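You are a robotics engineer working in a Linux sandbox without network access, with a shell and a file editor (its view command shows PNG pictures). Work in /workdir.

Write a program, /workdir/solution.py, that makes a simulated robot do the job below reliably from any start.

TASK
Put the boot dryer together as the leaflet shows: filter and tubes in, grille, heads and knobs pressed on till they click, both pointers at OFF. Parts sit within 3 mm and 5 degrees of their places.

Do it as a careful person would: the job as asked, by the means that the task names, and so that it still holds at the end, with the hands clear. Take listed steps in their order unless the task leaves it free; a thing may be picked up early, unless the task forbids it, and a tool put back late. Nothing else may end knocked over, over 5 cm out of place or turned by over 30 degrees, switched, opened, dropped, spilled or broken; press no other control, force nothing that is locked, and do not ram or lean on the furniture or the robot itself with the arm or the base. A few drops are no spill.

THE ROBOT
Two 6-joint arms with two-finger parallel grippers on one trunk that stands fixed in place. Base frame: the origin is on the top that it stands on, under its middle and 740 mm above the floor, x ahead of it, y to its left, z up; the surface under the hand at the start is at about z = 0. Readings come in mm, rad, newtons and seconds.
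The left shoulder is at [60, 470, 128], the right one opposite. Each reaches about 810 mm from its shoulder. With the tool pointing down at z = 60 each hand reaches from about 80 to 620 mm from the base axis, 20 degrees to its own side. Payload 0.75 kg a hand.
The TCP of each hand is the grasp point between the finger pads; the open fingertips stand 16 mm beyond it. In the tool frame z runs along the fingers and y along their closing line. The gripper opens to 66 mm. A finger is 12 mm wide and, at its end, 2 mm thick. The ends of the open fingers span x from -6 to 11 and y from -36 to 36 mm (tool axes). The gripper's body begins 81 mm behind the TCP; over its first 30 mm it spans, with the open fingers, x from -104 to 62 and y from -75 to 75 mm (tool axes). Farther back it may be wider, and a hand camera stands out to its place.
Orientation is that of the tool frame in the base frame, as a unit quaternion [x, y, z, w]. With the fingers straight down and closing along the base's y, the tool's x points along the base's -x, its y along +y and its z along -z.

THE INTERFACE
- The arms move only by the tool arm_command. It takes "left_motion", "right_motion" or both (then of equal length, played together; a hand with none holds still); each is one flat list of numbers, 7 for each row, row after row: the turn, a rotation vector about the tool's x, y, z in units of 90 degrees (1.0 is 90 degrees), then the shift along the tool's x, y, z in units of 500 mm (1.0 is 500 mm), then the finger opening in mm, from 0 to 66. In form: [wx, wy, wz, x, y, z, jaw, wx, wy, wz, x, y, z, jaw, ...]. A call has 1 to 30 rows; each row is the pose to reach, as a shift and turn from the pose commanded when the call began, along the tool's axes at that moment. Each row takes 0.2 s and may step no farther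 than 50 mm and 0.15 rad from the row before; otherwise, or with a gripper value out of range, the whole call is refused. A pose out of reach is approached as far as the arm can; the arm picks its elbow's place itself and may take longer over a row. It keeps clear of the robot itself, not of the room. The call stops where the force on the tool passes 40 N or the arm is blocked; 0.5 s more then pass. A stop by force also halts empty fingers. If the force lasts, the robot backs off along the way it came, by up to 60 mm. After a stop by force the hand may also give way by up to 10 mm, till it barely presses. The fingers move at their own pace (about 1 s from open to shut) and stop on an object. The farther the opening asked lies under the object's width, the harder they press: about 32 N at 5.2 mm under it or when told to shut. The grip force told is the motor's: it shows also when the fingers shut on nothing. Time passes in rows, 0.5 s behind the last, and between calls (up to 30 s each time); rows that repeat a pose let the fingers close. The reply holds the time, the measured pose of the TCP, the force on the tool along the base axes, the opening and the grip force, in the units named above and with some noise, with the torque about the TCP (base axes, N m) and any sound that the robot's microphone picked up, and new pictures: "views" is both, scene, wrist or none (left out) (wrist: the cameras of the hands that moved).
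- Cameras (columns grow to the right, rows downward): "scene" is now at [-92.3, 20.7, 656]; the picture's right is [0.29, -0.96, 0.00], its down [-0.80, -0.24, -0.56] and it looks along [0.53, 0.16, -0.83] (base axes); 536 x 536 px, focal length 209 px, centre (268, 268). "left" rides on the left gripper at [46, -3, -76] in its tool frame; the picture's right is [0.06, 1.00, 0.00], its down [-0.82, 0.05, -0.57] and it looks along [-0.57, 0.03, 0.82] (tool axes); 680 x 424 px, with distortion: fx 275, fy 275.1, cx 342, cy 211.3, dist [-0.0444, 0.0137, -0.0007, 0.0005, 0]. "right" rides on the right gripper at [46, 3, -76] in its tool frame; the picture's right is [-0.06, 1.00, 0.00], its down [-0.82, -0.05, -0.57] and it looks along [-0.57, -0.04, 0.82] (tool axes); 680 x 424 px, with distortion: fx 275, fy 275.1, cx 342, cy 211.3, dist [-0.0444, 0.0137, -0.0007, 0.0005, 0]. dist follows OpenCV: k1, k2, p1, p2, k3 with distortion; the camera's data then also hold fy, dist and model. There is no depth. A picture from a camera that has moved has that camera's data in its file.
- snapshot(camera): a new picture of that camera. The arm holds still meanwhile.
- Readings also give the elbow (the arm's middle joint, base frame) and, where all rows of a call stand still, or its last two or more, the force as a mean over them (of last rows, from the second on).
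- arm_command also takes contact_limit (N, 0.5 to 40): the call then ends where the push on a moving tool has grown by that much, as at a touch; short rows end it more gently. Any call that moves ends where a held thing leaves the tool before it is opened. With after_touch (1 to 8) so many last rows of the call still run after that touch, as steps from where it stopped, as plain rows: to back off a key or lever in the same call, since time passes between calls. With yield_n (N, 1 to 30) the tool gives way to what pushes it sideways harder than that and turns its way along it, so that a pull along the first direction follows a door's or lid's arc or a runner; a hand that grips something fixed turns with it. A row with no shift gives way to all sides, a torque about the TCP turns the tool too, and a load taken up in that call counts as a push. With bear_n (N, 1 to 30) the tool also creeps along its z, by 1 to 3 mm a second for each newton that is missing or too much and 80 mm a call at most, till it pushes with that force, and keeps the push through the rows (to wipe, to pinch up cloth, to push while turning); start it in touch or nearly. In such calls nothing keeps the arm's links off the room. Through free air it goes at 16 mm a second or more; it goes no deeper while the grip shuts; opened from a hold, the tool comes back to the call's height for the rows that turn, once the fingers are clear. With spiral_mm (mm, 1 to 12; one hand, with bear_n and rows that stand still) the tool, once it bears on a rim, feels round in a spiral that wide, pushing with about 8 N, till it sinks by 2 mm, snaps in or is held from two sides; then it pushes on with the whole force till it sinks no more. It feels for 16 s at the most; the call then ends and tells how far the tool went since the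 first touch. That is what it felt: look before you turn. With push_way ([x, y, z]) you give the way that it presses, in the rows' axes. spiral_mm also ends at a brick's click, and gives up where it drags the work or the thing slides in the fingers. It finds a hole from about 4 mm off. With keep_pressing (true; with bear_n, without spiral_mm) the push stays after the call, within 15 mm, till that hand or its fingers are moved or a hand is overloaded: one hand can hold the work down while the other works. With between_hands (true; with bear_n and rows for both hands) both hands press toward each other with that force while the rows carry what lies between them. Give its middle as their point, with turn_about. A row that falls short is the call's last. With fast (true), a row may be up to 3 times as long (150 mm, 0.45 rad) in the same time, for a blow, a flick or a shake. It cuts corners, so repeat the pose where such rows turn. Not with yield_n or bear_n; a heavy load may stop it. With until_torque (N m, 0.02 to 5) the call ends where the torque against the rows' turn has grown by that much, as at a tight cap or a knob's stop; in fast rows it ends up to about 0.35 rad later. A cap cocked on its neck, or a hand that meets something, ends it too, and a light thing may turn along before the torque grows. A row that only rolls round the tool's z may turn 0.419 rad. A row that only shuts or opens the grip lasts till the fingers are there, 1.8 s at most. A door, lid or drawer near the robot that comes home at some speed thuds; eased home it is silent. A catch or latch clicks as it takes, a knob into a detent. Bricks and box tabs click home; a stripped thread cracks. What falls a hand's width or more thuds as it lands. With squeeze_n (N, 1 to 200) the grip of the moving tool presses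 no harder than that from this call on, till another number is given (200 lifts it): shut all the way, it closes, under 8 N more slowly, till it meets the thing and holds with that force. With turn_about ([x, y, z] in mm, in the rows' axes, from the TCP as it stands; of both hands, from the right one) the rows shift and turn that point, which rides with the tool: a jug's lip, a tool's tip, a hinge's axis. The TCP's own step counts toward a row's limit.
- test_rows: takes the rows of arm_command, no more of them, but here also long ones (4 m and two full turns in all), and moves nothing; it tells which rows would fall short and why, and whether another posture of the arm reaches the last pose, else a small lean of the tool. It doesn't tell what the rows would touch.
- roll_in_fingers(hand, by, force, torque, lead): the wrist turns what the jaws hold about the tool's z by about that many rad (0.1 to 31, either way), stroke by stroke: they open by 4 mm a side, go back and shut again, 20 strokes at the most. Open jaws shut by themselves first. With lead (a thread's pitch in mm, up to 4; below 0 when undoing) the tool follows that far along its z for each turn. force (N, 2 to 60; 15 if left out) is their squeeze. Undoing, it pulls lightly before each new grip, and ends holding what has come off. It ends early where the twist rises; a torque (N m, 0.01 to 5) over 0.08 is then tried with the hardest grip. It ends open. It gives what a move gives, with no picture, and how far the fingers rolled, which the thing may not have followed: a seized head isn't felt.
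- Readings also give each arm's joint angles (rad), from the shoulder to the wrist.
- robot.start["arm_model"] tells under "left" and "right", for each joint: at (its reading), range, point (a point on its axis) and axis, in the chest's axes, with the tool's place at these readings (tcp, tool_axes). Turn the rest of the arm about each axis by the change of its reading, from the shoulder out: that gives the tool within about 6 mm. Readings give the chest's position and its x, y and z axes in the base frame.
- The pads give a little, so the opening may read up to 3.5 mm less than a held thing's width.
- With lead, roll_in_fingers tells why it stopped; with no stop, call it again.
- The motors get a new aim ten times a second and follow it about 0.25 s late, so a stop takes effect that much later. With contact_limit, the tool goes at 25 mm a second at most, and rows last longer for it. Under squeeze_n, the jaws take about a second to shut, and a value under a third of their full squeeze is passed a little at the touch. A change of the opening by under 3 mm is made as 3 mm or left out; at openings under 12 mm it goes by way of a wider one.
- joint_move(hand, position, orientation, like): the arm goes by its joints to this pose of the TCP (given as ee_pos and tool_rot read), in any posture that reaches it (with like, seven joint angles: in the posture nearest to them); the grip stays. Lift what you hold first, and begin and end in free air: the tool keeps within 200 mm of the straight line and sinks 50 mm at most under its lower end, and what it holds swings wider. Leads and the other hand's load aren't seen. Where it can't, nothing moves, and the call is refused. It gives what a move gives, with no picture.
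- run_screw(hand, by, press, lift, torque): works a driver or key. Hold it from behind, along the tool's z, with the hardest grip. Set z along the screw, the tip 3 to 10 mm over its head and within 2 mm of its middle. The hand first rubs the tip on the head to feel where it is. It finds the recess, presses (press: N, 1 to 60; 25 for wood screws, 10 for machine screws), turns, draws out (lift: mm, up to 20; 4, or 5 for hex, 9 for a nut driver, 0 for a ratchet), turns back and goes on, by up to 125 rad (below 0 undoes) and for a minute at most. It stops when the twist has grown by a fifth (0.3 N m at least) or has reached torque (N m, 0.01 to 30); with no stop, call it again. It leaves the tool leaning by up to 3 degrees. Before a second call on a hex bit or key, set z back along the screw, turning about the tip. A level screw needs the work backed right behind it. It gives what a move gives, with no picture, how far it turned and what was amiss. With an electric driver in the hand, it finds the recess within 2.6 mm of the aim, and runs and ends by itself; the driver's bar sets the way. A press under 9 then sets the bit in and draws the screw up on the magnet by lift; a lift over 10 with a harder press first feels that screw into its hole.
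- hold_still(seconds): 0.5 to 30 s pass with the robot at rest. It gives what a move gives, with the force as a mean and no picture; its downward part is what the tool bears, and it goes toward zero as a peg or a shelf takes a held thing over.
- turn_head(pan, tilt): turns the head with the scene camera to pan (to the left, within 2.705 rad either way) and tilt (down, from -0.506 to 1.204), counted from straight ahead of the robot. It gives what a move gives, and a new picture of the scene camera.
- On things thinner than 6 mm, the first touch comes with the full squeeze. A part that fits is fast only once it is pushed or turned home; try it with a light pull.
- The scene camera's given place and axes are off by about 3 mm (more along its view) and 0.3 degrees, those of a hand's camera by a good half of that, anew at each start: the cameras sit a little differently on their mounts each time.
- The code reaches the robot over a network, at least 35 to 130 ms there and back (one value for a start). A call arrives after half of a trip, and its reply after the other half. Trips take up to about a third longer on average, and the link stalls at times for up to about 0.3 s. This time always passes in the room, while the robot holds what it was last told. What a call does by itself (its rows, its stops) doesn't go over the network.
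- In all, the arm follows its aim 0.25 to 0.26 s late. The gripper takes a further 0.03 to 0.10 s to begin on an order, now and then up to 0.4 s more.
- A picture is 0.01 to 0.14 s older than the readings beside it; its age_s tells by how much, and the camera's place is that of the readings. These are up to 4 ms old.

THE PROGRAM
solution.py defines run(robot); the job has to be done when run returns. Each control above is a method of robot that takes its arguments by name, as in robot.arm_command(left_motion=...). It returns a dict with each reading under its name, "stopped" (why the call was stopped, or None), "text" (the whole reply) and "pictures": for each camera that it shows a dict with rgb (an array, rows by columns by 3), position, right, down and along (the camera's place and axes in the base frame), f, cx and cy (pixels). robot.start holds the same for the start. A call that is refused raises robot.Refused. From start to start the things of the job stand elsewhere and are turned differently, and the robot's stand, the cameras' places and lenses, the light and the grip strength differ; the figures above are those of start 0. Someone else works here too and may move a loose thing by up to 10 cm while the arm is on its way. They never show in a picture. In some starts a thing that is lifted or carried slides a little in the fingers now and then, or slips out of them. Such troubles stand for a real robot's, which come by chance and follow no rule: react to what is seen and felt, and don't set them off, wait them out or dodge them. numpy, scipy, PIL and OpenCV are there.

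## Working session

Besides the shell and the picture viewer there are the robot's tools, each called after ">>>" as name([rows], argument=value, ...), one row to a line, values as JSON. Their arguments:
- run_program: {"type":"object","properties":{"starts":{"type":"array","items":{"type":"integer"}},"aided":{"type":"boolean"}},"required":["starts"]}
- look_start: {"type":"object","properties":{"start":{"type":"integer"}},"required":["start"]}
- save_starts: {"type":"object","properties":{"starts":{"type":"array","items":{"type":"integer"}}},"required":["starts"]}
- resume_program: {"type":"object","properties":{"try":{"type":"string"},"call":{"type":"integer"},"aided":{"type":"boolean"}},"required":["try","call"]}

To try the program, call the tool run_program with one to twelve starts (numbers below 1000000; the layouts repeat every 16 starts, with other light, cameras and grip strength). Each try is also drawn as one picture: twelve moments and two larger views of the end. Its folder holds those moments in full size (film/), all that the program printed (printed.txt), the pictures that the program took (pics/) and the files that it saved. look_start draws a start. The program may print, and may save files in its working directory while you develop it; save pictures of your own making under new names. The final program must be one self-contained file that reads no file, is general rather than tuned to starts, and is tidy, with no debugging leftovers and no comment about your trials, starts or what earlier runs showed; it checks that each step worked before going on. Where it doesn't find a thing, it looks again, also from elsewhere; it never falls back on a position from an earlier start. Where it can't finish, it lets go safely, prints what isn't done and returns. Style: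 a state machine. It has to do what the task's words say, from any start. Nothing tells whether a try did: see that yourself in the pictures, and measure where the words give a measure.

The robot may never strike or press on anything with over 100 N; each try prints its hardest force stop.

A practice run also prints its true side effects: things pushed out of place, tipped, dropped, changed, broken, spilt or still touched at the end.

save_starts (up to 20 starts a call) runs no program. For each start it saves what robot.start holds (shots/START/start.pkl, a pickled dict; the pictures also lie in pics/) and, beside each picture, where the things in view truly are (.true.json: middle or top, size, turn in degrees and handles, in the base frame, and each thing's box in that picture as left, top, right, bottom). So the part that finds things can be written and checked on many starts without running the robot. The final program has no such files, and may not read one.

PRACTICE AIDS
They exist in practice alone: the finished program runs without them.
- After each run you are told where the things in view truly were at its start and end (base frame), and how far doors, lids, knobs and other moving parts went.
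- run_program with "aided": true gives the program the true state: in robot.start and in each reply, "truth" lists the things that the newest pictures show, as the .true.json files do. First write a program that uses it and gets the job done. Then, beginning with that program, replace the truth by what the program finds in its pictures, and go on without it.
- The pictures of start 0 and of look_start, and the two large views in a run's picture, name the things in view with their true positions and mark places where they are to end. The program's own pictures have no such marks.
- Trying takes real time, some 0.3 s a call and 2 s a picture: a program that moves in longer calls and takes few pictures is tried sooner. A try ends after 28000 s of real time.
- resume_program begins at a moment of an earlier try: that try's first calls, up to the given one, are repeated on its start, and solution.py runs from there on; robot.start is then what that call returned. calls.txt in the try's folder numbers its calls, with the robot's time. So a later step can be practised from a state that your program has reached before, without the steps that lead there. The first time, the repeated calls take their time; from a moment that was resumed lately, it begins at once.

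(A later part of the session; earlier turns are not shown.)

```bash
cd /workdir && sed -n 360,700p src/h_job.py
```

```text
        poses = np.array([shift(*middle) @ spin(2, bearing * DEG) @ shift(x, 0, z) @ spin(1, math.pi - tilt * DEG)
                          for bearing, tilt, x, z in grid(range(0, 360, 20), (15, 30, 45), (0, 35), (55, 90, 130))])
        for arm in sorted(self.arms, key=lambda arm: np.linalg.norm(arm.kinematics.shoulder - middle)):
            end_on = np.abs(unit((poses @ arm.mount)[:, :3, 3] - middle) @ part.pose[:3, 2])
            pose = self.viewpoint(arm, part, poses[end_on > 0.5], 4 * (1 - end_on[end_on > 0.5]))
            if pose is not None:
                self.look_at_part(arm, pose, margin=0)
                break
        return self.choose

    def look_at_part(self, arm, pose, margin):
        """Brings a hand to the pose and finds how the part lies: its place, its ends and its pointer."""
        part, bench = self.part, self.bench
        self.park(keep=arm)
        self.calibration.watch("part", part, doubt_about(part, 4, 0.06))
        self.go(arm, pose)
        view = arm.look()
        if not bench.observe(arm, view, "part"):
            bench.lose(part)
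            raise Hindered(f"the {part.kind.name} isn't where it was")
        if right_way_round(view, part) < -margin:
            part.pose, part.aimed = part.pose @ part.kind.flip, False
            self.calibration.watch("part", part, doubt_about(part, 2, 0.03))
        if part.kind.pointer and lean(part.pose) < 40 * DEG:
            self.read_pointer(view, part)

    def approach(self):
        """Brings the hand before the part and checks that it is there and how it is turned."""
        arm, part, bench = self.arm, self.part, self.bench
        expected, aimed, dryer = part.pose, part.aimed, bench.dryer.pose[:3, 3]
        self.open_up(part.pose @ self.tool, Planner.STANDOFF)
        self.look_at_part(arm, part.pose @ self.tool @ shift(z=-Planner.STANDOFF), margin=15)
        if part is self.step.part:
            self.step.sits = spin(2, heading(inverse(bench.goal(self.step)) @ part.pose))
        bench.find_fixtures(bench.scene())
        if np.linalg.norm(bench.dryer.pose[:3, 3] - dryer) > 10:
            raise Hindered("the dryer has been moved")
        for step in bench.steps:
            if step.kind is part.kind and part in bench.loose and not step.part and bench.host(step):
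                if self.entered(step, inverse(bench.goal(step)) @ part.pose):
                    self.step, arm.clicked = step, False
                    return self.verify
        turned = part.aimed > aimed or np.linalg.norm(to_twist(inverse(expected) @ part.pose)[3:]) > 12 * DEG
        cramped = self.planner.pick_costs(arm, part, self.tool[None], slack=3.0)[0] == np.inf
        return self.choose if turned or cramped else self.take

    def take(self):
        """Closes in on the part and grips it."""
        arm, part = self.arm, self.part
        arm.move(part.pose @ self.tool @ shift(z=-34))
        if not self.bench.observe(arm, arm.look(), "part"):
            raise Hindered(f"the {part.kind.name} isn't where it was")
        pose = part.pose @ self.tool
        arm.settle(pose @ shift(z=-27), PAD * UP, 1.5, tries=2)
        arm.move(pose @ shift(z=-10), step=10)
        arm.settle(pose, PAD * UP, 1.2, tries=3)
        arm.set_jaw(0)
        if abs(arm.gap - (2 * part.kind.radius - 1.5)) > 4:
            raise Hindered(f"the fingers haven't closed on the {part.kind.name}")
        grip = inverse(arm.pose) @ part.pose
        self.grip = from_twist([0, 0, 0, *np.cross(grip[:3, 2], unit(grip[:3, 2] * (1, 0, 1)))]) @ grip
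        self.grip[1, 3] = 0
        self.bench.held, arm.clicked = part, part is self.step.part
        return self.twist if arm.clicked else self.lift

    def lift(self):
        """Lifts the part. One that lay on the deck may have turned a knob, so the pointers are to be read again."""
        from_collar = self.part.kind.tube and lean(self.part.pose) < 25 * DEG
        if support(self.arm.pose[:3, 3], self.bench.dryer) and not from_collar:
            for step in self.bench.steps:
                if step.part:
                    step.part.aimed = False
        self.arm.move(moved(self.arm.pose, 45 * UP))
        self.look_in_hand()
        return self.deliver

    def carry(self):
        """Takes the part to its host and checks that the host is there."""
        arm, step, bench = self.arm, self.step, self.bench
        self.turn = self.planner.arrival(arm, self.part, bench.goal(step), inverse(self.grip))
        if self.turn is None:
            return self.put_aside
        self.calibration.loosen("dryer", spread(1, 1, 0.01, 1e-4, 1e-4, 0.004))
        if step.below:
            self.calibration.watch("part", step.below.part, spread(2, 2, 1.5, 0.02, 0.02, 0.001))
        entry = self.over(step.entry)
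        offsets = grid((-30, 0, 30), (-50, 0, 50), (22, 55))
        facing = spin(2, math.atan2(entry[1, 1], entry[0, 1]) + math.pi / 2)
        poses = np.array([moved(entry, offset) for offset in apply(facing, offsets)])
        pose = self.viewpoint(arm, bench.host(step), poses, np.linalg.norm(offsets, axis=1) / 40)
        self.go(arm, self.over(step.entry + 22) if pose is None else pose)
        view = self.look_in_hand()
        if self.fingertips > max(self.part.kind.grips) + 12:
            return self.put_aside
        seen = bench.observe(arm, view, self.host_slot)
        if seen is False:
            self.calibration.loosen(self.host_slot, self.ASKEW if step.below else spread(5, 5, 0.1, 0.001, 0.001, 0.02))
            arm.move(moved(arm.pose, 10 * UP))
            seen = bench.observe(arm, self.look_in_hand(), self.host_slot)
        if not seen and not bench.dryer_stayed(bench.scene()):
            raise Hindered("the dryer has been moved")
        if step.below:
            self.check_tube(step.below, seen)
        elif seen is False:
            raise Hindered("the dryer isn't where it was")
        return self.align

    def align(self):
        """Sets the part right over its entry or, after misses, at further points of a spiral round it."""
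        arm, entry = self.arm, self.step.entry
        radius, bearing = 1.4 * math.sqrt(max(self.misses - 1, 0) % 9), 2.4 * self.misses
        self.turn = spin(2, bearing) @ shift(radius) @ spin(2, heading(self.turn) - bearing)
        arm.move(self.over(entry + 20))
        arm.move(self.over(entry + 11))
        self.bench.observe(arm, self.look_in_hand(), self.host_slot)
        arm.move(self.over(entry + 6))
        arm.settle(self.over(entry + 3), self.grip[:3, 3], 0.8)
        return self.press

    def press(self):
        """Lowers the part into its seat: till it clicks if it is of that kind, and a tube till it stands upright.

        A head that sticks part way is set straight where it is, since lifting it might draw its tube out.
        """
        arm, step, kind = self.arm, self.step, self.part.kind
        floor = max(-3.5, step.entry + 1 - self.fingertips) if kind.proud else -3.5
        for _ in range(4):
            height = self.lower(floor, step.entry, self.HARDEST_PUSH if kind.clicks else 8)
            missed = not arm.clicked and not (kind.proud and height < max(floor, 0) + 1.8)
            if not missed:
                break
            arm.relax()
            self.bench.observe(arm, self.look_in_hand(), self.host_slot)
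            sits = inverse(self.bench.goal(step)) @ self.part.pose
            height, slant = sits[2, 3], lean(sits)
            missed = height > (step.entry - 2 if kind.proud else 6) or slant > 4 * DEG or np.hypot(*sits[:2, 3]) > 5
            if not (kind.tube or step.below) or height > 12:
                break
            if kind.tube:
                self.turn = shift(*sits[:2, 3]) @ spin(2, heading(self.turn))
            if height < 1.5 and slant < 1.5 * DEG:
                break
        if not missed:
            return self.stroke if kind.tube or step.below else self.release
        if self.on_tube:
            return self.release
        self.misses += 1
        if self.misses % 5 == 0:
            raise Hindered(f"the {kind.name} doesn't go in")
        return self.align

    def stroke(self):
        """Slides the fingers lightly down a tube or its head and opens them while they still bear down.

        That leaves the tube standing flat, so that it neither rocks nor drops in its collar.
        """
        arm, part = self.arm, self.part
        arm.relax()
        arm.ease_grip()
        height = arm.pose[2, 3] - self.over(0)[2, 3]
        longest = np.clip(self.fingertips - part.kind.belly[0] - 6, 2, 22)
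        poses = np.array([self.over(height - way) for way in np.linspace(2, longest, 5)])
        part.pose = self.bench.goal(self.step) @ self.turn
        free = self.planner.clearance(arm, arm.kinematics.solve(poses), arm.gap, between=part) > 3
        if free[0]:
            arm.move(poses[0])
            arm.move(poses[free][-1], step=4)
            self.grip = inverse(arm.pose) @ part.pose
        self.let_go()
        return self.verify

    def release(self):
        """Takes the push off the part and lets go of it."""
        self.arm.relax()
        self.let_go()
        return self.verify

    def twist(self):
        """Turns a knob that sits on its shaft toward OFF."""
        arm, knob = self.arm, self.part
        self.look_in_hand()
        goal = self.next_pose(self.step)
        turn = self.planner.arrival(arm, knob, goal, inverse(self.grip))
        goal = goal if turn is None else goal @ turn
        axis, pose = shift(*knob.pose[:3, 3]), arm.pose
        for _ in range(3):
            angle = heading(inverse(knob.pose) @ goal)
            if abs(angle) < 0.8 * DEG:
                break
            count = math.ceil(abs(angle) / (5 * DEG))
            for _ in range(count):
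                pose = axis @ spin(2, angle / count) @ inverse(axis) @ pose
                arm.push(pose, -arm.SAG, 0.0)
            self.look_in_hand()
        return self.release

    def verify(self):
        """Looks whether the part sits in its place."""
        arm, step, part, bench = self.arm, self.step, self.part, self.bench
        view = arm.look()
        bench.observe(arm, view, "dryer")
        part.pose = bench.goal(step) @ spin(2, heading(inverse(bench.goal(step)) @ part.pose))
        self.calibration.watch("part", part, spread(1.5, 1.5, 3, 0.05, 0.05, 0.001))
        seen = bench.observe(arm, view, "part")
        if part.kind.pointer:
            self.read_pointer(view, part)
        sits = inverse(bench.goal(step)) @ part.pose
        entered = seen and self.entered(step, sits)
        down = entered and (part.kind.tube or lean(sits) < 4 * DEG and sits[2, 3] < 1 + 0.5 * self.tamps)
        clicked = arm.clicked and (seen is not False or step.below)
        seated = clicked or (down and (self.tamps > 1 or not part.kind.clicks))
        if entered and not seated and self.tamps < 3:
            return self.tamp
        if not seated:
            step.part = None
            if not seen:
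                bench.lose(part)
            raise Hindered(f"the {part.kind.name} doesn't sit in its place")
        if part is not step.part:
            self.setbacks = self.rounds = 0
        step.part, step.sits = part, spin(2, heading(sits))
        if step.below:
            bench.join(step)
        else:
            self.checked.append(step)
        return self.survey

    def check_over(self):
        """Looks down on each tube in turn, since it may have been jolted askew while other parts were pressed on."""
        bench, seen = self.bench, None
        step = next((step for step in bench.steps if step.kind.tube and step not in self.checked), None)
        if not step:
            self.park()
            return None
        tube, self.planner.floor = step.part, 290.0
        for arm in sorted(self.arms, key=lambda arm: np.linalg.norm(arm.kinematics.shoulder - tube.pose[:3, 3])):
            poses = self.poses_above(arm, tube, (30, 60, 100, 150), (315, 350), (10, 25, 40))
            shallowness = np.linalg.norm((poses @ arm.mount - tube.pose)[:, :2, 3], axis=1) / 70
            pose = None if seen else self.viewpoint(arm, tube, poses, shallowness)
            if pose is not None:
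                self.park(keep=arm)
                self.go(arm, pose)
                view = arm.look()
                bench.observe(arm, view, "dryer")
                bench.follow_dryer()
                self.calibration.watch("part", tube, self.ASKEW)
                seen = bench.observe(arm, view, "part")
        self.check_tube(step, seen)
        self.checked.append(step)
        return self.check_over

    def tamp(self):
        """Pushes a part that stands proud of its seat home, with the fingertips on its top."""
        arm, part = self.arm, self.part
        goal, rotation = self.bench.goal(self.step), arm.pose[:3, :3]
        corner = min((rotation @ (x, 0, 16) for x in (-6, 11)), key=lambda corner: corner[2])
        high_side = -10 * part.pose[:3, 2] * (1, 1, 0) / max(lean(part.pose), 6 * DEG)
        spot = apply(goal, part.kind.height * UP) + high_side
        self.turn, self.grip = np.eye(4), inverse(make_pose(rotation, spot - corner)) @ goal
        proud = part.pose[2, 3] - goal[2, 3] + part.kind.radius * lean(part.pose)
        self.tamps += 1
        arm.set_jaw(0)
        arm.move(self.over(proud + 15))
        arm.settle(self.over(proud + 4), self.grip[:3, 3], 1.5, tries=2)
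        self.lower(-3.5, np.inf, self.HARDEST_PUSH if part.kind.clicks or self.tamps > 1 else 16)
        arm.relax()
        arm.move(moved(arm.pose, 12 * UP) @ shift(z=-25))
        self.open_up(arm.pose)
        return self.verify

    def put_aside(self):
        """Sets the held part down at a free spot of the table."""
        arm, part = self.arm, self.part
        for rest in ([] if self.aside is None else [self.aside]) + self.planner.rests(part):
            self.aside, self.turn = rest, self.planner.arrival(arm, part, rest, inverse(self.grip))
            if self.turn is not None:
                break
        else:
            raise Hindered(f"there is no place for the {part.kind.name}")
        self.go(arm, self.over(45))
        self.look_in_hand()
        arm.move(self.over(20))
        arm.move(self.over(8))
        self.lower(-3.5, np.inf, 5)
        arm.relax()
        self.let_go()
        part.pose = self.aside @ self.turn if lean(self.aside) < 1 else self.aside
        part.aimed &= lean(self.aside) < 1
        return self.survey

    def follow_slip(self):
        """Looks at the seat if the part has left the fingers right over it; else the part counts as missing."""
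        arm, part, bench = self.arm, self.part, self.bench
        bench.held = None
        hovered = inverse(bench.goal(self.step)) @ arm.pose @ self.grip if self.deliver == self.carry else None
        if hovered is not None and np.hypot(*hovered[:2, 3]) < 12 and lean(hovered) < 15 * DEG:
            self.turn = spin(2, heading(hovered))
            part.pose = bench.goal(self.step) @ self.turn
            self.open_up(arm.pose, 30)
            arm.move(arm.pose @ shift(z=-30))
            self.go(arm, self.over(0) @ shift(z=-Planner.STANDOFF))
            return self.verify
        bench.lose(part)
        return self.recover

    def recover(self):
        """Frees the hands after a setback, so that the table can be looked over afresh."""
        self.planner.floor = 0.0
        for arm in self.arms:
            if not arm.parked:
                arm.relax()
                placing = arm is self.arm and self.bench.held and self.deliver == self.carry
                if placing and (arm.clicked or self.on_tube):
                    return self.release
                if arm is self.arm and self.part and not self.bench.held:
                    self.open_up(arm.pose)
                self.back_off(arm)
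        return self.survey

    def give_up(self):
        """Puts down what is held, at a free spot or else right below the hand, and takes the hands away."""
        if self.bench.held:
            with contextlib.suppress(Hindered, self.robot.Refused):
                self.put_aside()
        if self.bench.held:
            self.aside, self.turn = self.arm.pose @ self.grip, np.eye(4)
            self.aside[2, 3] = 0
            with contextlib.suppress(Hindered, self.robot.Refused):
                self.lower(-3.5, np.inf, 5)
                self.arm.relax()
            self.let_go()
        self.park()


def run(robot):
    Job(robot).run()
```

```bash
cd /workdir && cat src/g_bench.py && cat src/b_shapes.py && cat dev/extB.py && ls /tmp/frozen* runs/054*
```

```text
# ---------------------------------------------------------------- what is on the table

@dataclass(eq=False)
class Step:
    """A part to be put in: its seat on its host, and how far above the seat it first meets the host."""
    kind: Kind
    seat: np.ndarray
    entry: float
    below: "Step" = None
    part: Thing = None
    sits: np.ndarray = None


def leaflet_steps():
    deck = HOUSING.DECK
    glove_tubes = [Step(GLOVE_TUBE, shift(x, 3, deck), 22) for x in (-124, 124)]
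    boot_tubes = [Step(BOOT_TUBE, shift(x, 43, deck), 22) for x in (-60, 60)]
    return [Step(FILTER, shift(0, -38, deck), 12), Step(GRILLE, shift(0, -38, deck), 12),
            Step(HEAT_KNOB, shift(-68, -48, deck), 15), Step(TIMER_KNOB, shift(68, -48, deck), 15),
            *glove_tubes, *boot_tubes,
            *[Step(GLOVE_HEAD, shift(z=GLOVE_TUBE.belly[1]), 15.6, tube) for tube in glove_tubes],
            *[Step(BOOT_HEAD, shift(z=BOOT_TUBE.belly[1]), 15.8, tube) for tube in boot_tubes]]


def ball_points(balls):
    balls = np.array(balls, float)
    return (balls[:, None, :3] + balls[:, None, 3:] * unit(grid(*[(-1, 0, 1)] * 3))).reshape(-1, 3)


class Bench:
    """What is known of the things on the table, kept up to date from the pictures."""
    SURE, LIKELY = 1.15, 0.95

    def __init__(self, robot, arms, calibration):
        self.robot, self.arms, self.calibration = robot, arms, calibration
        self.steps = leaflet_steps()
        self.missing = [step.kind for step in self.steps]
        self.things = []
        self.dryer = self.leaflet = self.held = None

    @property
    def loose(self):
        placed_already = [self.dryer, self.leaflet, self.held] + [step.part for step in self.steps]
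        return [thing for thing in self.things if thing not in placed_already]

    def host(self, step):
        return step.below.part if step.below else self.dryer

    def goal(self, step):
        return self.host(step).pose @ step.seat

    def follow_dryer(self):
        for step in self.steps:
            if step.part:
                step.part.pose = self.goal(step) @ step.sits

    def join(self, step):
        """Makes one part, and one step, of a head and the tube that it has been pressed on."""
        self.things.remove(step.part)
        self.steps.remove(step)
        step.below.kind = step.below.part.kind = CAPPED[step.below.kind]

    def lose(self, part):
        self.things.remove(part)
        self.missing.append(part.kind)
        for step in self.steps:
            if step.part is part:
                step.part = None

    def mask_robot(self, view, looking=None):
        post = [(*POST[1] * share, 21) for share in np.linspace(0, 0.85, 8)]
        pieces = [circle(0, 0, 56, 0)[:, :3], ball_points(post)]
        for arm in self.arms:
            x, y, _ = shoulder = arm.kinematics.shoulder
            pieces += [np.vstack([circle(x, y, radius, z)[:, :3] for radius, z in ((118, 0), (118, 14), (80, 120))]),
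                       grid([x - 250, x - 60], [y - 70, y + 70], [0, 40])]
            elbow, wrist, tool = arm.kinematics.frames(arm.kinematics.solve(arm.pose))
            pieces.append(ball_points([(*shoulder, 50), (*elbow[:3, 3], 90)]))
            if arm is not looking:
                hand = hand_balls(arm.gap)
                hand = np.c_[apply(tool, hand[:, :3]), np.maximum(hand[:, 3], 4) + 8]
                fore = [(*elbow[:3, 3], 55), (*wrist[:3, 3], 55)]
                pieces += [ball_points(balls) for balls in (fore, hand[:10], hand[10:20], hand[20:])]
        for piece in pieces:
            view.covered |= view.hull(piece)
        return view

    def scene(self):
        return self.mask_robot(View(self.robot.snapshot(camera="scene")["pictures"]["scene"]))

    def dryer_stayed(self, view):
        """False if the picture shows that the dryer isn't where it is thought to be."""
        view.blockers = self.things
        fit = fit_thing(view, self.dryer, spread(3, 3, 0.1, 0.001, 0.001, 0.012))
        return not fit or fit.count < 80 or (fit.matched > 0.55 and np.linalg.norm(fit.twist[:2]) < 7)

    def find_fixtures(self, view):
        """Looks for the dryer and the leaflet where they aren't known or have moved; tells whether both are known."""
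        if not self.dryer:
            pose = Finder(view, []).find_dryer(PartSearch.MIDDLE, PartSearch.REACH, np.arange(0, 360, 8) * DEG)
            if pose is None:
                return False
            self.dryer = Thing(HOUSING, pose)
            self.things.append(self.dryer)
            self.calibration.watch("dryer", self.dryer, spread(1, 1, 0.1, 0.001, 0.001, 0.006))
        elif not self.dryer_stayed(view):
            before = self.dryer.pose
            pose = Finder(view, []).find_dryer(before[:2, 3], 160, heading(before) + np.arange(-48, 49, 8) * DEG)
            if pose is None:
                return False
            self.dryer.pose = pose
            self.calibration.watch("dryer", self.dryer, spread(2.5, 2.5, 0.1, 0.001, 0.001, 0.012))
            self.follow_dryer()
        if not self.leaflet:
            pose = Finder(view, [self.dryer]).find_leaflet(self.dryer.pose[:2, 3], 400)
            if pose is None:
                return False
            self.leaflet = Thing(LEAFLET, pose)
            self.things.append(self.leaflet)
        return True

    def shows(self, view, part):
        """False if the picture shows that the part isn't where it is thought to be."""
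        finder = Finder(view, [thing for thing in self.things if thing is not part])
        finder.taken, core = cv2.dilate(finder.taken, None), spine(part.kind, part.pose)
        likeness = view.lookup(cv2.dilate(finder.maps[part.kind.colour], None), view.project(core))
        if (likeness[finder.sharpness(core) > 0] > 0.3).all():
            return True
        fit = refine_pose(view, part, doubt_about(part, 2, 0.02), np.zeros(6))
        return bool(fit) and fit.matched > 0.55

    def review(self, view):
        """Counts the parts that have gone from their places as missing."""
        finder = Finder(view, [self.dryer])
        gone = [step.part for step in self.steps if step.part and step.kind.tube and finder.vacant(self.goal(step))]
        for part in gone + [part for part in self.loose if not self.shows(view, part)]:
            self.lose(part)

    def search(self, views, least):
        """Looks for the missing parts, and again with what has been found out of the way."""
        seats = [(step.kind, self.goal(step)) for step in self.steps if self.host(step) and not step.part]
        found = PartSearch(views, self.things, seats).find(self.missing, least) if self.missing else []
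        for part in found:
            self.missing.remove(part.kind)
            self.things.append(part)
        if found:
            self.search(views, least)

    def observe(self, arm, view, slot):
        """Corrects the arm's errors and a watched thing's pose by a picture from the hand.

        It tells whether the thing shows in its place, and gives None if too little of that place is in view.
        """
        view.blockers, view.pose = self.things, arm.pose @ arm.mount
        jacobian, expected = self.calibration.expectation(arm, slot)
        fit = fit_thing(view, self.calibration.watched[slot], expected)
        if not fit or fit.count < 40:
            return None
        if fit.matched < 0.5:
            return False
        self.calibration.update(jacobian, expected, fit)
        view.pose = arm.pose @ arm.mount
        return True


# ---------------------------------------------------------------- the things of the job

@dataclass(frozen=True)
class Kind:
    """A round part. Its profile lists the corners (radius, z) of its outer wall from the bottom up.

    The marks are further circles (radius, z) that tell its ends apart. The grips are heights for the fingertips.
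    A part that sinks deeper than they can follow is let go proud of its seat. Steepest is the most, in degrees,
    that the hand may lean to put it in. A tube stands loosely in its collar.
    """
    name: str
    colour: str
    profile: tuple
    grips: tuple
    marks: tuple = ()
    bore: float = 0.0
    steepest: float = 90.0
    tube: bool = False
    clicks: bool = False
    pointer: bool = False
    proud: float = 0.0

    @property
    def radius(self):
        return max(radius for radius, _ in self.profile)

    @property
    def height(self):
        return self.profile[-1][1]

    @property
    def belly(self):
        """The heights between which the part is widest."""
        return [z for radius, z in self.profile if radius == self.radius]

    @property
    def solids(self):
        """The upright cylinders (x, y, radius, bottom, top) that fill the part."""
        return [(0.0, 0.0, min(below, above), bottom, top)
                for (below, bottom), (above, top) in zip(self.profile, self.profile[1:]) if top > bottom]

    @property
    def middle(self):
        return shift(z=self.height / 2)

    @property
    def flip(self):
        """The turn that sets the part on its head."""
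        return shift(z=self.height) @ spin(0, math.pi)

    def edges(self, eye):
        pieces = [circle(0, 0, radius, z) for radius, z in self.profile]
        pieces += [flanks(*solid, eye) for solid in self.solids]
        if self.bore:
            pieces.append(circle(0, 0, self.bore, self.height))
        return np.vstack(pieces)


class Marked:
    """A kind of part with its marks among its edges, unless the eye sees them edge-on."""

    def __init__(self, kind):
        self.kind, self.solids = kind, kind.solids

    def edges(self, eye):
        marks = [circle(0, 0, radius, z) for radius, z in self.kind.marks if abs(unit(eye - z * UP)[2]) > 0.25]
        return np.vstack([self.kind.edges(eye)] + marks)


def circle(x, y, radius, z, count=64):
    """Edge samples of a level circle. A row holds a point, its tangent and the way to the brighter side, if known."""
    angle = np.linspace(0, 2 * math.pi, count, endpoint=False)
    out = np.c_[np.cos(angle), np.sin(angle), np.zeros(count)]
    return np.c_[out * radius + (x, y, z), np.cross(UP, out), np.zeros((count, 3))]


def line(start, end, spacing, normal=(0, 0, 0)):
    """Edge samples between two points. With the normal of a surface, its brighter side lies to the left."""
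    points = np.linspace(start, end, 1 + round(np.linalg.norm(end - start) / spacing))[1:-1]
    tangent = unit(end - start)
    return np.c_[points, np.tile([*tangent, *np.cross(normal, tangent)], (len(points), 1))]


def flanks(x, y, radius, bottom, top, eye, dark=False):
    """Edge samples of the two lines that outline an upright cylinder from the eye."""
    bearing = math.atan2(eye[1] - y, eye[0] - x)
    opening = math.acos(min(1.0, radius / max(math.hypot(eye[0] - x, eye[1] - y), 1e-6)))
    heights = np.arange(bottom + 2, top - 1, 2.0 if top - bottom < 60 else 3.0) if opening > 0.5 else []
    rows = []
    for angle in (bearing - opening, bearing + opening):
        c, s = math.cos(angle), math.sin(angle)
        rows += [(x + radius * c, y + radius * s, z, 0, 0, 1, c * dark, s * dark, 0) for z in heights]
    return np.reshape(rows, (-1, 9))


def capped(tube, head):
    """The kind of part that a tube is once its head has clicked on. It is held by the head."""
    seat = tube.belly[1]
    profile = tube.profile[:4] + tuple((radius, seat + z) for radius, z in head.profile)
    return Kind(f"{tube.name} with its head", f"white and {head.colour}", profile, (seat + head.grips[0],), tube=True)


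KNOB = ((16, 0), (16, 19.3), (14.8, 20.5))
FILTER = Kind("air filter", "blue", ((19.6, 0), (21, 1.5), (21, 20.5), (19.6, 22)), (10,), steepest=45, proud=5)
GRILLE = Kind("filter grille", "black", ((29, 0), (29, 27)), (7,),
              ((26.6, 0), (22.2, 27), (18.2, 27), (15.3, 27)), steepest=45, clicks=True)
HEAT_KNOB = Kind("heat knob", "red", KNOB, (5,), ((4.8, 0),), steepest=45, clicks=True, pointer=True)
TIMER_KNOB = Kind("timer knob", "white", KNOB, (5,), ((4.8, 0),), steepest=45, clicks=True, pointer=True)
GLOVE_TUBE = Kind("glove tube", "white",
                  ((12.8, 0), (12.8, 20.5), (15.5, 20.5), (15.5, 94.4), (11.5, 94.4), (11.5, 108.5), (10.3, 110)),
                  (50, 68), bore=9, tube=True)
BOOT_TUBE = Kind("boot tube", "white",
                 ((17.3, 0), (17.3, 20.5), (20, 20.5), (20, 149.2), (16, 149.2), (16, 163.5), (14.8, 165)),
                 (100, 122), bore=13.6, tube=True)
GLOVE_HEAD = Kind("glove head", "teal", ((21, 0), (21, 46)), (14,), ((13.2, 0),), clicks=True)
BOOT_HEAD = Kind("boot head", "orange", ((27, 0), (27, 50)), (16,), ((17.7, 0),), clicks=True)
CAPPED = {GLOVE_TUBE: capped(GLOVE_TUBE, GLOVE_HEAD), BOOT_TUBE: capped(BOOT_TUBE, BOOT_HEAD)}


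class Housing:
    """The dryer's base. Its x runs to the right and its y to the back, where the pointers' OFF lies."""
    name = "dryer base"
    LOW, HIGH = np.array([-160.0, -92.0, 0.0]), np.array([160.0, 88.0, 66.0])
    DECK, ROUNDING = 66.0, 8.0
    COLLARS = ((-60, 43, 22.5, 18.5, 88), (60, 43, 22.5, 18.5, 88), (-124, 3, 18, 14, 88), (124, 3, 18, 14, 88),
               (0, -38, 25, 22.5, 78))
    SHAFTS = [(-68, -48, 3, 66, 81), (68, -48, 3, 66, 81)]
    solids = [(x, y, outer, 66.0, top) for x, y, outer, _, top in COLLARS]

    def hides(self, points, eye):
        """Which of the points lie in the box or behind it."""
        with np.errstate(divide="ignore", invalid="ignore"):
            ends = np.sort([(self.LOW - points) / (eye - points), (self.HIGH - points) / (eye - points)], 0)
        return np.maximum(ends[0].max(-1), 0.02) <= np.minimum(ends[1].min(-1), 1)

    def skyline(self, eye):
        """Edge samples where the deck's rounded borders curve away from the eye."""
        low, high = self.LOW + self.ROUNDING, self.HIGH - self.ROUNDING
        corners = np.array([(low[0], low[1], high[2]), (high[0], low[1], high[2]), high, (low[0], high[1], high[2])])
        for start, end in zip(corners, np.roll(corners, -1, 0)):
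            out = np.cross(unit(end - start), UP)
            back, rise = (start - eye) @ out, (eye - start)[2]
            slope = math.atan2(rise, back) - math.asin(self.ROUNDING / max(math.hypot(back, rise), self.ROUNDING))
            if 0 < slope < 76 * DEG:
                offset = self.ROUNDING * (math.sin(slope) * out + math.cos(slope) * UP)
                yield line(start + offset, end + offset, 7)

    def edges(self, eye):
        pieces = list(self.skyline(eye))
        for x, y, *_ in self.SHAFTS:
            tick = np.array([(-1.4, 16.6, 0), (1.4, 16.6, 0), (1.4, 22.3, 0), (-1.4, 22.3, 0)]) + (x, y, self.DECK)
            pieces += [line(start, end, 0.9, UP) for start, end in zip(tick, np.roll(tick, -1, 0))]
        for x, y, outer, inner, top in self.COLLARS:
            rim, foot, mouth = circle(x, y, outer, top, 48), circle(x, y, outer, self.DECK, 48), \
                circle(x, y, inner, top, 48)
            out = np.cross(rim[:, 3:6], UP)
            rim[:, 6:], foot[:, 6:], mouth[:, 6:] = UP, -UP, out
            near = (unit(eye - rim[:, :3]) * out).sum(1) > 0.12
            dark_inside = ((unit(eye - mouth[:, :3]) * out).sum(1) < -0.12) | (top > 80)
            pieces += [rim[near], foot[near], mouth[dark_inside], flanks(x, y, outer, self.DECK, top, eye, dark=True)]
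        return np.vstack(pieces)


class Leaflet:
    """The leaflet's stand: a sheet that leans back along y from its lower edge, with props behind it."""
    name = "leaflet"
    HALF_WIDTH, DEPTH, HEIGHT, SLANT = 210.0, 193.0, 265.0, 30 * DEG
    solids = []

    def sheet(self, across, up):
        """Points of the sheet, by their distances from its middle line and from its lower edge."""
        return np.array([(x, way * math.sin(self.SLANT), way * math.cos(self.SLANT)) for x in across for way in up])

    def distance(self, points):
        half = np.array([self.HALF_WIDTH, self.DEPTH / 2, self.HEIGHT / 2])
        before = points[..., 2] * math.sin(self.SLANT) - points[..., 1] * math.cos(self.SLANT)
        return np.maximum(before, box_distance(np.abs(points - half * (0, 1, 1)) - half))


HOUSING, LEAFLET = Housing(), Leaflet()


@dataclass(eq=False)
class Thing:
    kind: object
    pose: np.ndarray
    aimed: bool = False
    inspected: bool = False


THAW = ('/tmp/frozen_047_start459_378.pkl', 'choose')

import pickle as _pickle
def _thaw(self, robot):
    kinds = {k.name: k for k in globals().values() if isinstance(k, Kind) or k is HOUSING or k is LEAFLET}
    class U(_pickle.Unpickler):
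        def persistent_load(s, i): return robot if i == 'robot' else kinds[i[5:]]
        def find_class(s, mod, name): return globals()[name] if mod == 'frozen' else super().find_class(mod, name)
    self.__dict__.update(U(open(THAW[0], 'rb')).load().__dict__)
    Job.stow = lambda j: getattr(j, THAW[1])
Job.__init__ = _thaw
def _thaw2(self, robot):
    _thaw(self, robot); self.checked = []
Job.__init__ = _thaw2
_PLAN = [(0, 0, 10, 11), (1, 1, -8, 7)]
_choose = Job.choose
def choose(self):
    if not _PLAN: return _choose(self)
    index, axis, angle, rise = _PLAN.pop(0); step = [s for s in self.bench.steps if s.kind.tube][index]; part = step.part
    grasp = self.planner.grasp(part, part.pose); goal = self.bench.goal(step)
    self.part, self.step, self.arm, self.tool, self.aside = part, step, grasp.arm, grasp.tool, None
    arm = self.arm; step.part = None
    self.open_up(part.pose @ self.tool, Planner.STANDOFF)
    self.look_at_part(arm, part.pose @ self.tool @ shift(z=-Planner.STANDOFF), margin=15)
    self.take(); pose = arm.pose
    pivot = goal @ shift(z=17)
    arm.move(moved(pose, rise * UP)); arm.move(pivot @ spin(axis, angle * DEG) @ inverse(pivot) @ moved(pose, (rise + 1) * UP), step=4)
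    self.look_in_hand(); log('TEST: wedged', _desc(part))
    self.let_go(); step.part = part
    return self.survey
Job.choose = choose
/tmp/frozen_036_start124_485.pkl
/tmp/frozen_036_start124_552.pkl
/tmp/frozen_036_start124_572.pkl
/tmp/frozen_047_start459_378.pkl
/tmp/frozen_047_start459_557.pkl

runs/054_start459:
calls.txt
film
film.png
log.pkl
pics
printed.txt
solution.py
states.pkl
trace.txt
```

```bash
cd /workdir && cat runs/054_start459/printed.txt | head -40; wc -l runs/054_start459/trace.txt; cut -c1-200 runs/054_start459/trace.txt | head -150
```

```text
#48 carry: the glove tube isn't where it was
#93 choose: no glove tube is to be seen
#121 choose: no glove tube is to be seen
#152 choose: no glove tube is to be seen
#418 The boot dryer is put together.
calls 418 cpu 66
397 runs/054_start459/trace.txt
#0 t=0 cpu=1 CHOOSE
   #2 fit glove tube: m=0.90 n=314 s=0.58 d=[0.2 0.4 0.9] [-0.1 -0.1 -0. ]
#2 t=589.2 cpu=1 TAKE
   #4 fit glove tube: m=0.90 n=307 s=0.51 d=[0.4 0.1 0.2] [-0. -0. -0.]
   settled [ 0.1  0.8 -0.6] [0.2 0.  0.1] #5
   settled [ 0.1 -0.2 -0.1] [-0.1  0.  -0. ] #7
   #11 fit glove tube: m=0.81 n=298 s=0.44 d=[1.8 0.4 0.1] [ 1.1 -1.9  0. ]
   #11 fit glove tube: m=0.51 n=318 s=0.30 d=[ 6.  -0.1 -1.2] [ 1.3 -2.4  0. ]
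   pads in part [ 1.2  0.9 77.3] gap 29.4 glove tube@[450.4 165.2 134.7] lean 12 yaw -15.8 
TEST: wedged glove tube@[450.4 165.2 134.7] lean 12 yaw -15.8
#13 t=602.9 cpu=2 SURVEY
   #15 fit-scene dryer base: m=0.90 n=261 s=0.50 d=[-0.9  1.5  0. ] [-0.   0.   0.1]
#15 t=608.0 cpu=2 CALIBRATE
#15 t=608.0 cpu=2 CHOOSE
   #17 fit glove tube: m=0.81 n=314 s=0.44 d=[-0.2 -0.   1.4] [-0.   0.1 -0. ]
#17 t=614.5 cpu=2 TAKE
   #19 fit glove tube: m=0.88 n=309 s=0.48 d=[-0.3 -0.3  0.3] [-0.  0.  0.]
   settled [-0.1  0.  -0.6] [-0.  -0.1 -0. ] #20
   settled [-0.7 -0.  -0.2] [-0.   0.1  0.1] #22
   #26 fit glove tube: m=0.80 n=314 s=0.43 d=[ 3.   1.6 -0. ] [ 0.9 -2.9  0. ]
   #26 fit glove tube: m=0.80 n=314 s=0.43 d=[3.  1.6 0. ] [ 0.9 -2.9  0. ]
   pads in part [ 0.5 -0.2 79. ] gap 29.4 glove tube@[420.2 -77.2 129. ] lean 5 yaw 54.8 
TEST: wedged glove tube@[420.2 -77.2 129. ] lean 5 yaw 54.8
#28 t=627.8 cpu=3 SURVEY
   #31 fit-scene dryer base: m=0.89 n=263 s=0.50 d=[-0.9  1.5  0. ] [-0.   0.   0.1]
#31 t=635.3 cpu=3 CALIBRATE
#31 t=635.3 cpu=3 CHOOSE
#31 t=635.3 cpu=4 APPROACH left glove head@[197.8 -30.2  23. ] lean 0 yaw 0.0 tilt 20 aside=False
   #34 fit glove head: m=0.74 n=137 s=0.36 d=[-0.9  1.5 -2.2] [ 0.1 -0.  -0. ]
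   #35 fit-scene dryer base: m=0.91 n=173 s=0.47 d=[-0.1  1.7  0. ] [-0.   0.   0.2]
#35 t=645.1 cpu=4 TAKE
   #37 fit glove head: m=0.92 n=136 s=0.46 d=[ 0.1 -0.5 -1.4] [ 0.2  0.  -0. ]
   settled [ 1.1 -0.1  1.1] [-0.2 -0.2 -0.2] #38
   settled [ 0.3  1.1 -0.4] [ 0.2 -0.1  0.1] #40
#41 t=652.0 cpu=4 LIFT
   #43 fit glove head: m=1.00 n=78 s=0.54 d=[-1.   0.   0.1] [-0.1 -0.   0. ]
   #43 fit glove head: m=1.00 n=78 s=0.54 d=[-1.   0.   0.1] [-0.1 -0.   0. ]
   pads in part [ 1.  -0.1 25.4] gap 41.1 glove head@[194.2 -29.6  61.3] lean 1 yaw -0.1 
#43 t=653.5 cpu=4 CARRY
   #45 fit glove head: m=0.92 n=78 s=0.45 d=[0.1 0.2 0.1] [ 0.1 -0.5 -0. ]
   #45 fit glove head: m=0.94 n=78 s=0.45 d=[0.2 0.2 0.1] [ 0.1 -0.7  0. ]
   pads in part [ 1.1 -0.2 25.3] gap 41.1 glove head@[428.3 125.3 214.9] lean 1 yaw 44.4 
   #45 fit glove tube: m=0.47 n=337 s=0.22 d=[-5.4 -0.5  1.9] [ 0.3 -4.3  0.1]
   #47 fit glove head: m=0.92 n=78 s=0.41 d=[ 0.  -0.  -0.1] [ 0.1 -0.1 -0. ]
   #47 fit glove head: m=0.92 n=78 s=0.41 d=[ 0.  -0.  -0.1] [ 0.1 -0.2 -0. ]
   pads in part [ 1.1 -0.2 25.3] gap 41.1 glove head@[428.4 125.  223.8] lean 1 yaw 44.5 
   #47 fit glove tube: m=0.47 n=336 s=0.23 d=[-1.7  0.2 13.5] [  1.5 -11.1   0. ]
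   #48 fit-scene dryer base: m=0.89 n=261 s=0.50 d=[-0.8  1.5  0. ] [-0.   0.   0.1]
   CHECK False glove tube@[460.  163.5 121.2] lean 0 yaw -15.5 rel [-0.  -0.1 -0. ] lean 0.2
   lost glove tube@[460.  163.5 121.2] lean 0 yaw -15.5
!! carry: the glove tube isn't where it was
#48 t=659.5 cpu=6 RECOVER
#50 t=662.8 cpu=6 SURVEY
   #52 fit-scene dryer base: m=0.77 n=313 s=0.42 d=[-0.9  1.5  0. ] [-0.   0.   0.1]
#52 t=668.5 cpu=6 PUT_ASIDE
   #54 fit glove head: m=0.99 n=78 s=0.54 d=[-0.1  0.   0. ] [ 0.7  0.7 -0. ]
   #54 fit glove head: m=0.97 n=79 s=0.56 d=[-0.2  0.  -0. ] [ 0.7  0.8 -0. ]
   pads in part [ 1.   0.1 25.3] gap 41.1 glove head@[311.2 330.1  70.3] lean 1 yaw 96.2 
   #57 push 0 h=4.0 off [0.2 0.6] F [-0.2  0.   2.1] gap 41.1
   #58 push 0 h=0.4 off [1.5 0.1] F [-1.5 -0.6  6.9] gap 41.1
   #59 push 0 h=-0.3 off [2.9 0.3] F [-4.4  1.7 18.4] gap 41.1
#62 t=683.0 cpu=6 SURVEY
   #64 fit-scene dryer base: m=0.76 n=311 s=0.42 d=[-0.8  1.5  0. ] [-0.   0.   0.1]
#64 t=687.5 cpu=6 CALIBRATE
#64 t=687.5 cpu=6 SEARCH
   #68 fit dryer base: m=0.78 n=153 s=0.45 d=[-1.1 -0.6 -0.2] [-0.1  0.1  0.1]
   #70 fit dryer base: m=0.84 n=134 s=0.52 d=[-2.   3.8 -0.3] [0.2 0.1 0. ]
   #72 fit dryer base: none
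   #75 fit dryer base: m=0.59 n=202 s=0.38 d=[-0.1  1.   0.3] [ 0.1 -0.   0.1]
   #78 fit dryer base: m=0.55 n=190 s=0.31 d=[ 0.1  2.1 -0.4] [0.2 0.  0.1]
   #83 fit dryer base: m=1.00 n=25 s=0.39 d=[-0.4  0.   0.4] [0. 0. 0.]
   #85 fit dryer base: m=0.80 n=220 s=0.42 d=[-1.8 -1.5  1. ] [-0.   0.1  0. ]
   #87 fit dryer base: m=0.96 n=23 s=0.33 d=[-1.4 -1.1 -0. ] [-0.1  0.1  0.1]
   #89 fit dryer base: m=0.80 n=126 s=0.41 d=[-1.2  0.5  0.9] [0.1 0.  0.2]
   #91 fit dryer base: m=0.90 n=31 s=0.37 d=[-0.9  1.   1.1] [ 0.   0.1 -0. ]
   #93 search ['glove tube'] 1.15
   #93 search ['glove tube'] 0.95
#93 t=771.8 cpu=19 CHOOSE
!! choose: no glove tube is to be seen
#93 t=771.8 cpu=19 RECOVER
#93 t=771.8 cpu=19 SURVEY
   #94 fit-scene dryer base: m=0.78 n=341 s=0.45 d=[-0.1  0.8  0. ] [-0.   0.   0.2]
#94 t=771.8 cpu=19 CALIBRATE
#94 t=771.8 cpu=19 SEARCH
   #98 fit dryer base: m=0.72 n=318 s=0.44 d=[-0.7 -2.1 -0.4] [-0.2  0.1  0.1]
   #100 fit dryer base: m=0.61 n=276 s=0.34 d=[ 0.4  0.8 -0.2] [0.1 0.  0.1]
   #102 fit dryer base: m=0.64 n=345 s=0.40 d=[-0.1  0.7  0.6] [ 0.1 -0.   0. ]
   #105 fit dryer base: m=0.59 n=90 s=0.29 d=[-0.1  0.2  0.4] [ 0. -0.  0.]
   #107 fit dryer base: none
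   #111 fit dryer base: m=0.59 n=259 s=0.29 d=[-0.5  0.5 -0.1] [-0.  -0.1 -0.1]
   #113 fit dryer base: m=0.87 n=218 s=0.51 d=[-1.4  0.8  1.1] [ 0.1  0.1 -0. ]
   #116 fit dryer base: m=0.85 n=197 s=0.43 d=[ 0.1 -0.8 -0.1] [-0.1 -0.   0.1]
   #118 fit dryer base: m=0.76 n=322 s=0.42 d=[-0.6 -0.5  0. ] [-0.   0.   0.1]
   #120 fit dryer base: m=0.73 n=44 s=0.31 d=[-0.   0.2 -0. ] [-0.  0. -0.]
   #121 search ['glove tube'] 1.15
   #121 search ['glove tube'] 0.95
#121 t=861.7 cpu=31 CHOOSE
!! choose: no glove tube is to be seen
#121 t=861.7 cpu=31 RECOVER
#121 t=861.7 cpu=31 SURVEY
   #122 fit-scene dryer base: m=0.77 n=340 s=0.45 d=[-0.1  1.   0. ] [-0.   0.   0.1]
#122 t=861.7 cpu=32 CALIBRATE
#122 t=861.7 cpu=32 SEARCH
   #126 fit dryer base: m=0.61 n=345 s=0.39 d=[0.3 0.1 0.3] [-0.  -0.1  0.1]
   #129 fit dryer base: m=0.64 n=191 s=0.40 d=[ 0.8 -0.2  0.1] [ 0.  -0.  -0.1]
   #131 fit dryer base: m=0.63 n=321 s=0.41 d=[-0.1  0.9  0.1] [0.1 0.1 0.1]
   #133 fit dryer base: m=0.74 n=141 s=0.39 d=[-0.8 -0.3 -0.4] [-0.1 -0.   0.1]
   #136 fit dryer base: m=0.60 n=200 s=0.37 d=[-0.3  1.9  0.3] [ 0.1 -0.   0.1]
   #141 fit dryer base: none
   #143 fit dryer base: m=0.64 n=245 s=0.33 d=[0.8 0.5 0. ] [ 0.  -0.1 -0.1]
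   #146 fit dryer base: m=0.87 n=219 s=0.46 d=[-0.9  0.6  0.1] [ 0.1  0.  -0.1]
   #149 fit dryer base: m=0.66 n=234 s=0.35 d=[0.3 0.5 0. ] [ 0.2 -0.2  0.1]
   #151 fit dryer base: m=0.62 n=127 s=0.29 d=[-0.1  0.4  0.3] [ 0.  0. -0.]
   #152 search ['glove tube'] 1.15
   #152 search ['glove tube'] 0.95
#152 t=959.9 cpu=44 CHOOSE
!! choose: no glove tube is to be seen
#152 t=959.9 cpu=44 RECOVER
#152 t=959.9 cpu=44 SURVEY
   #153 fit-scene dryer base: m=0.79 n=341 s=0.46 d=[-0.1  0.9  0. ] [-0.   0.   0.2]
#153 t=959.9 cpu=44 CALIBRATE
#153 t=959.9 cpu=44 SEARCH
   #156 fit dryer base: none
   #158 fit dryer base: m=0.64 n=315 s=0.39 d=[ 0.1 -0.2  0.2] [-0. -0.  0.]
   #161 fit dryer base: none
   #163 fit dryer base: m=0.80 n=354 s=0.51 d=[ 0.3 -0.2 -0.2] [-0.   0.1 -0.1]
   #165 fit dryer base: m=0.68 n=175 s=0.43 d=[-0.8 -0.4 -0.6] [-0.1  0.1  0. ]
   #169 fit dryer base: m=0.88 n=106 s=0.41 d=[-0.6  1.   1.5] [ 0.1  0.1 -0. ]
   #172 fit dryer base: m=0.83 n=110 s=0.45 d=[-0.6 -0.4  0.1] [-0.  0.  0.]
   #174 fit dryer base: m=0.62 n=238 s=0.31 d=[-0.3 -0.3 -0. ] [ 0.  -0.1  0.2]
   #176 fit dryer base: m=0.69 n=108 s=0.33 d=[-0.1  1.1  0.8] [ 0.1  0.1 -0.1]
   #178 fit dryer base: none
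   #180 search ['glove tube'] 1.15 
      glove tube@[450. 170. 143.] lean 10 yaw 148.2 r=1.33
#180 t=1051.2 cpu=52 CHOOSE
#180 t=1051.2 cpu=52 APPROACH left glove tube@[450. 170. 143.] lean 10 yaw 148.2 tilt 30 aside=False
   #182 fit glove tube: m=0.88 n=341 s=0.53 d=[-2.6 -0.5 -8.6] [-4.3  1.9 -0. ]
   #183 fit-scene dryer base: m=0.90 n=288 s=0.53 d=[-0.   0.9  0. ] [-0.   0.   0.2]
#183 t=1061.0 cpu=52 CHOOSE
#183 t=1061.0 cpu=52 APPROACH left glove tube@[450.  165.8 134.7] lean 13 yaw 148.2 tilt 30 aside=False
   #185 fit glove tube: m=0.95 n=338 s=0.57 d=[-1.  -0.6 -0.8] [-0.9  0.2 -0. ]
   #186 fit-scene dryer base: m=0.92 n=205 s=0.53 d=[0.7 1.1 0. ] [-0.   0.   0.1]
#186 t=1065.5 cpu=53 TAKE
   #188 fit glove tube: m=0.91 n=334 s=0.46 d=[-0.  -0.7  0. ] [-0.  0. -0.]
   settled [ 1.2 -1.1 -0.6] [ 0.3  0.1 -0.1] #190
   settled [-0.2 -0.2 -0.1] [0.2 0.1 0.1] #193
#194 t=1074.5 cpu=53 LIFT
   #196 fit glove tube: m=0.79 n=326 s=0.42 d=[-1.1 -0.5 -0.7] [-0.7 -0.6  0. ]
   #196 fit glove tube: m=0.78 n=326 s=0.42 d=[-1.1 -0.5 -0.7] [-0.7 -0.7  0. ]
   pads in part [ 0.9 -0.7 63.2] gap 29.4 glove tube@[451.2 164.2 174. ] lean 12 yaw 148.1 
```

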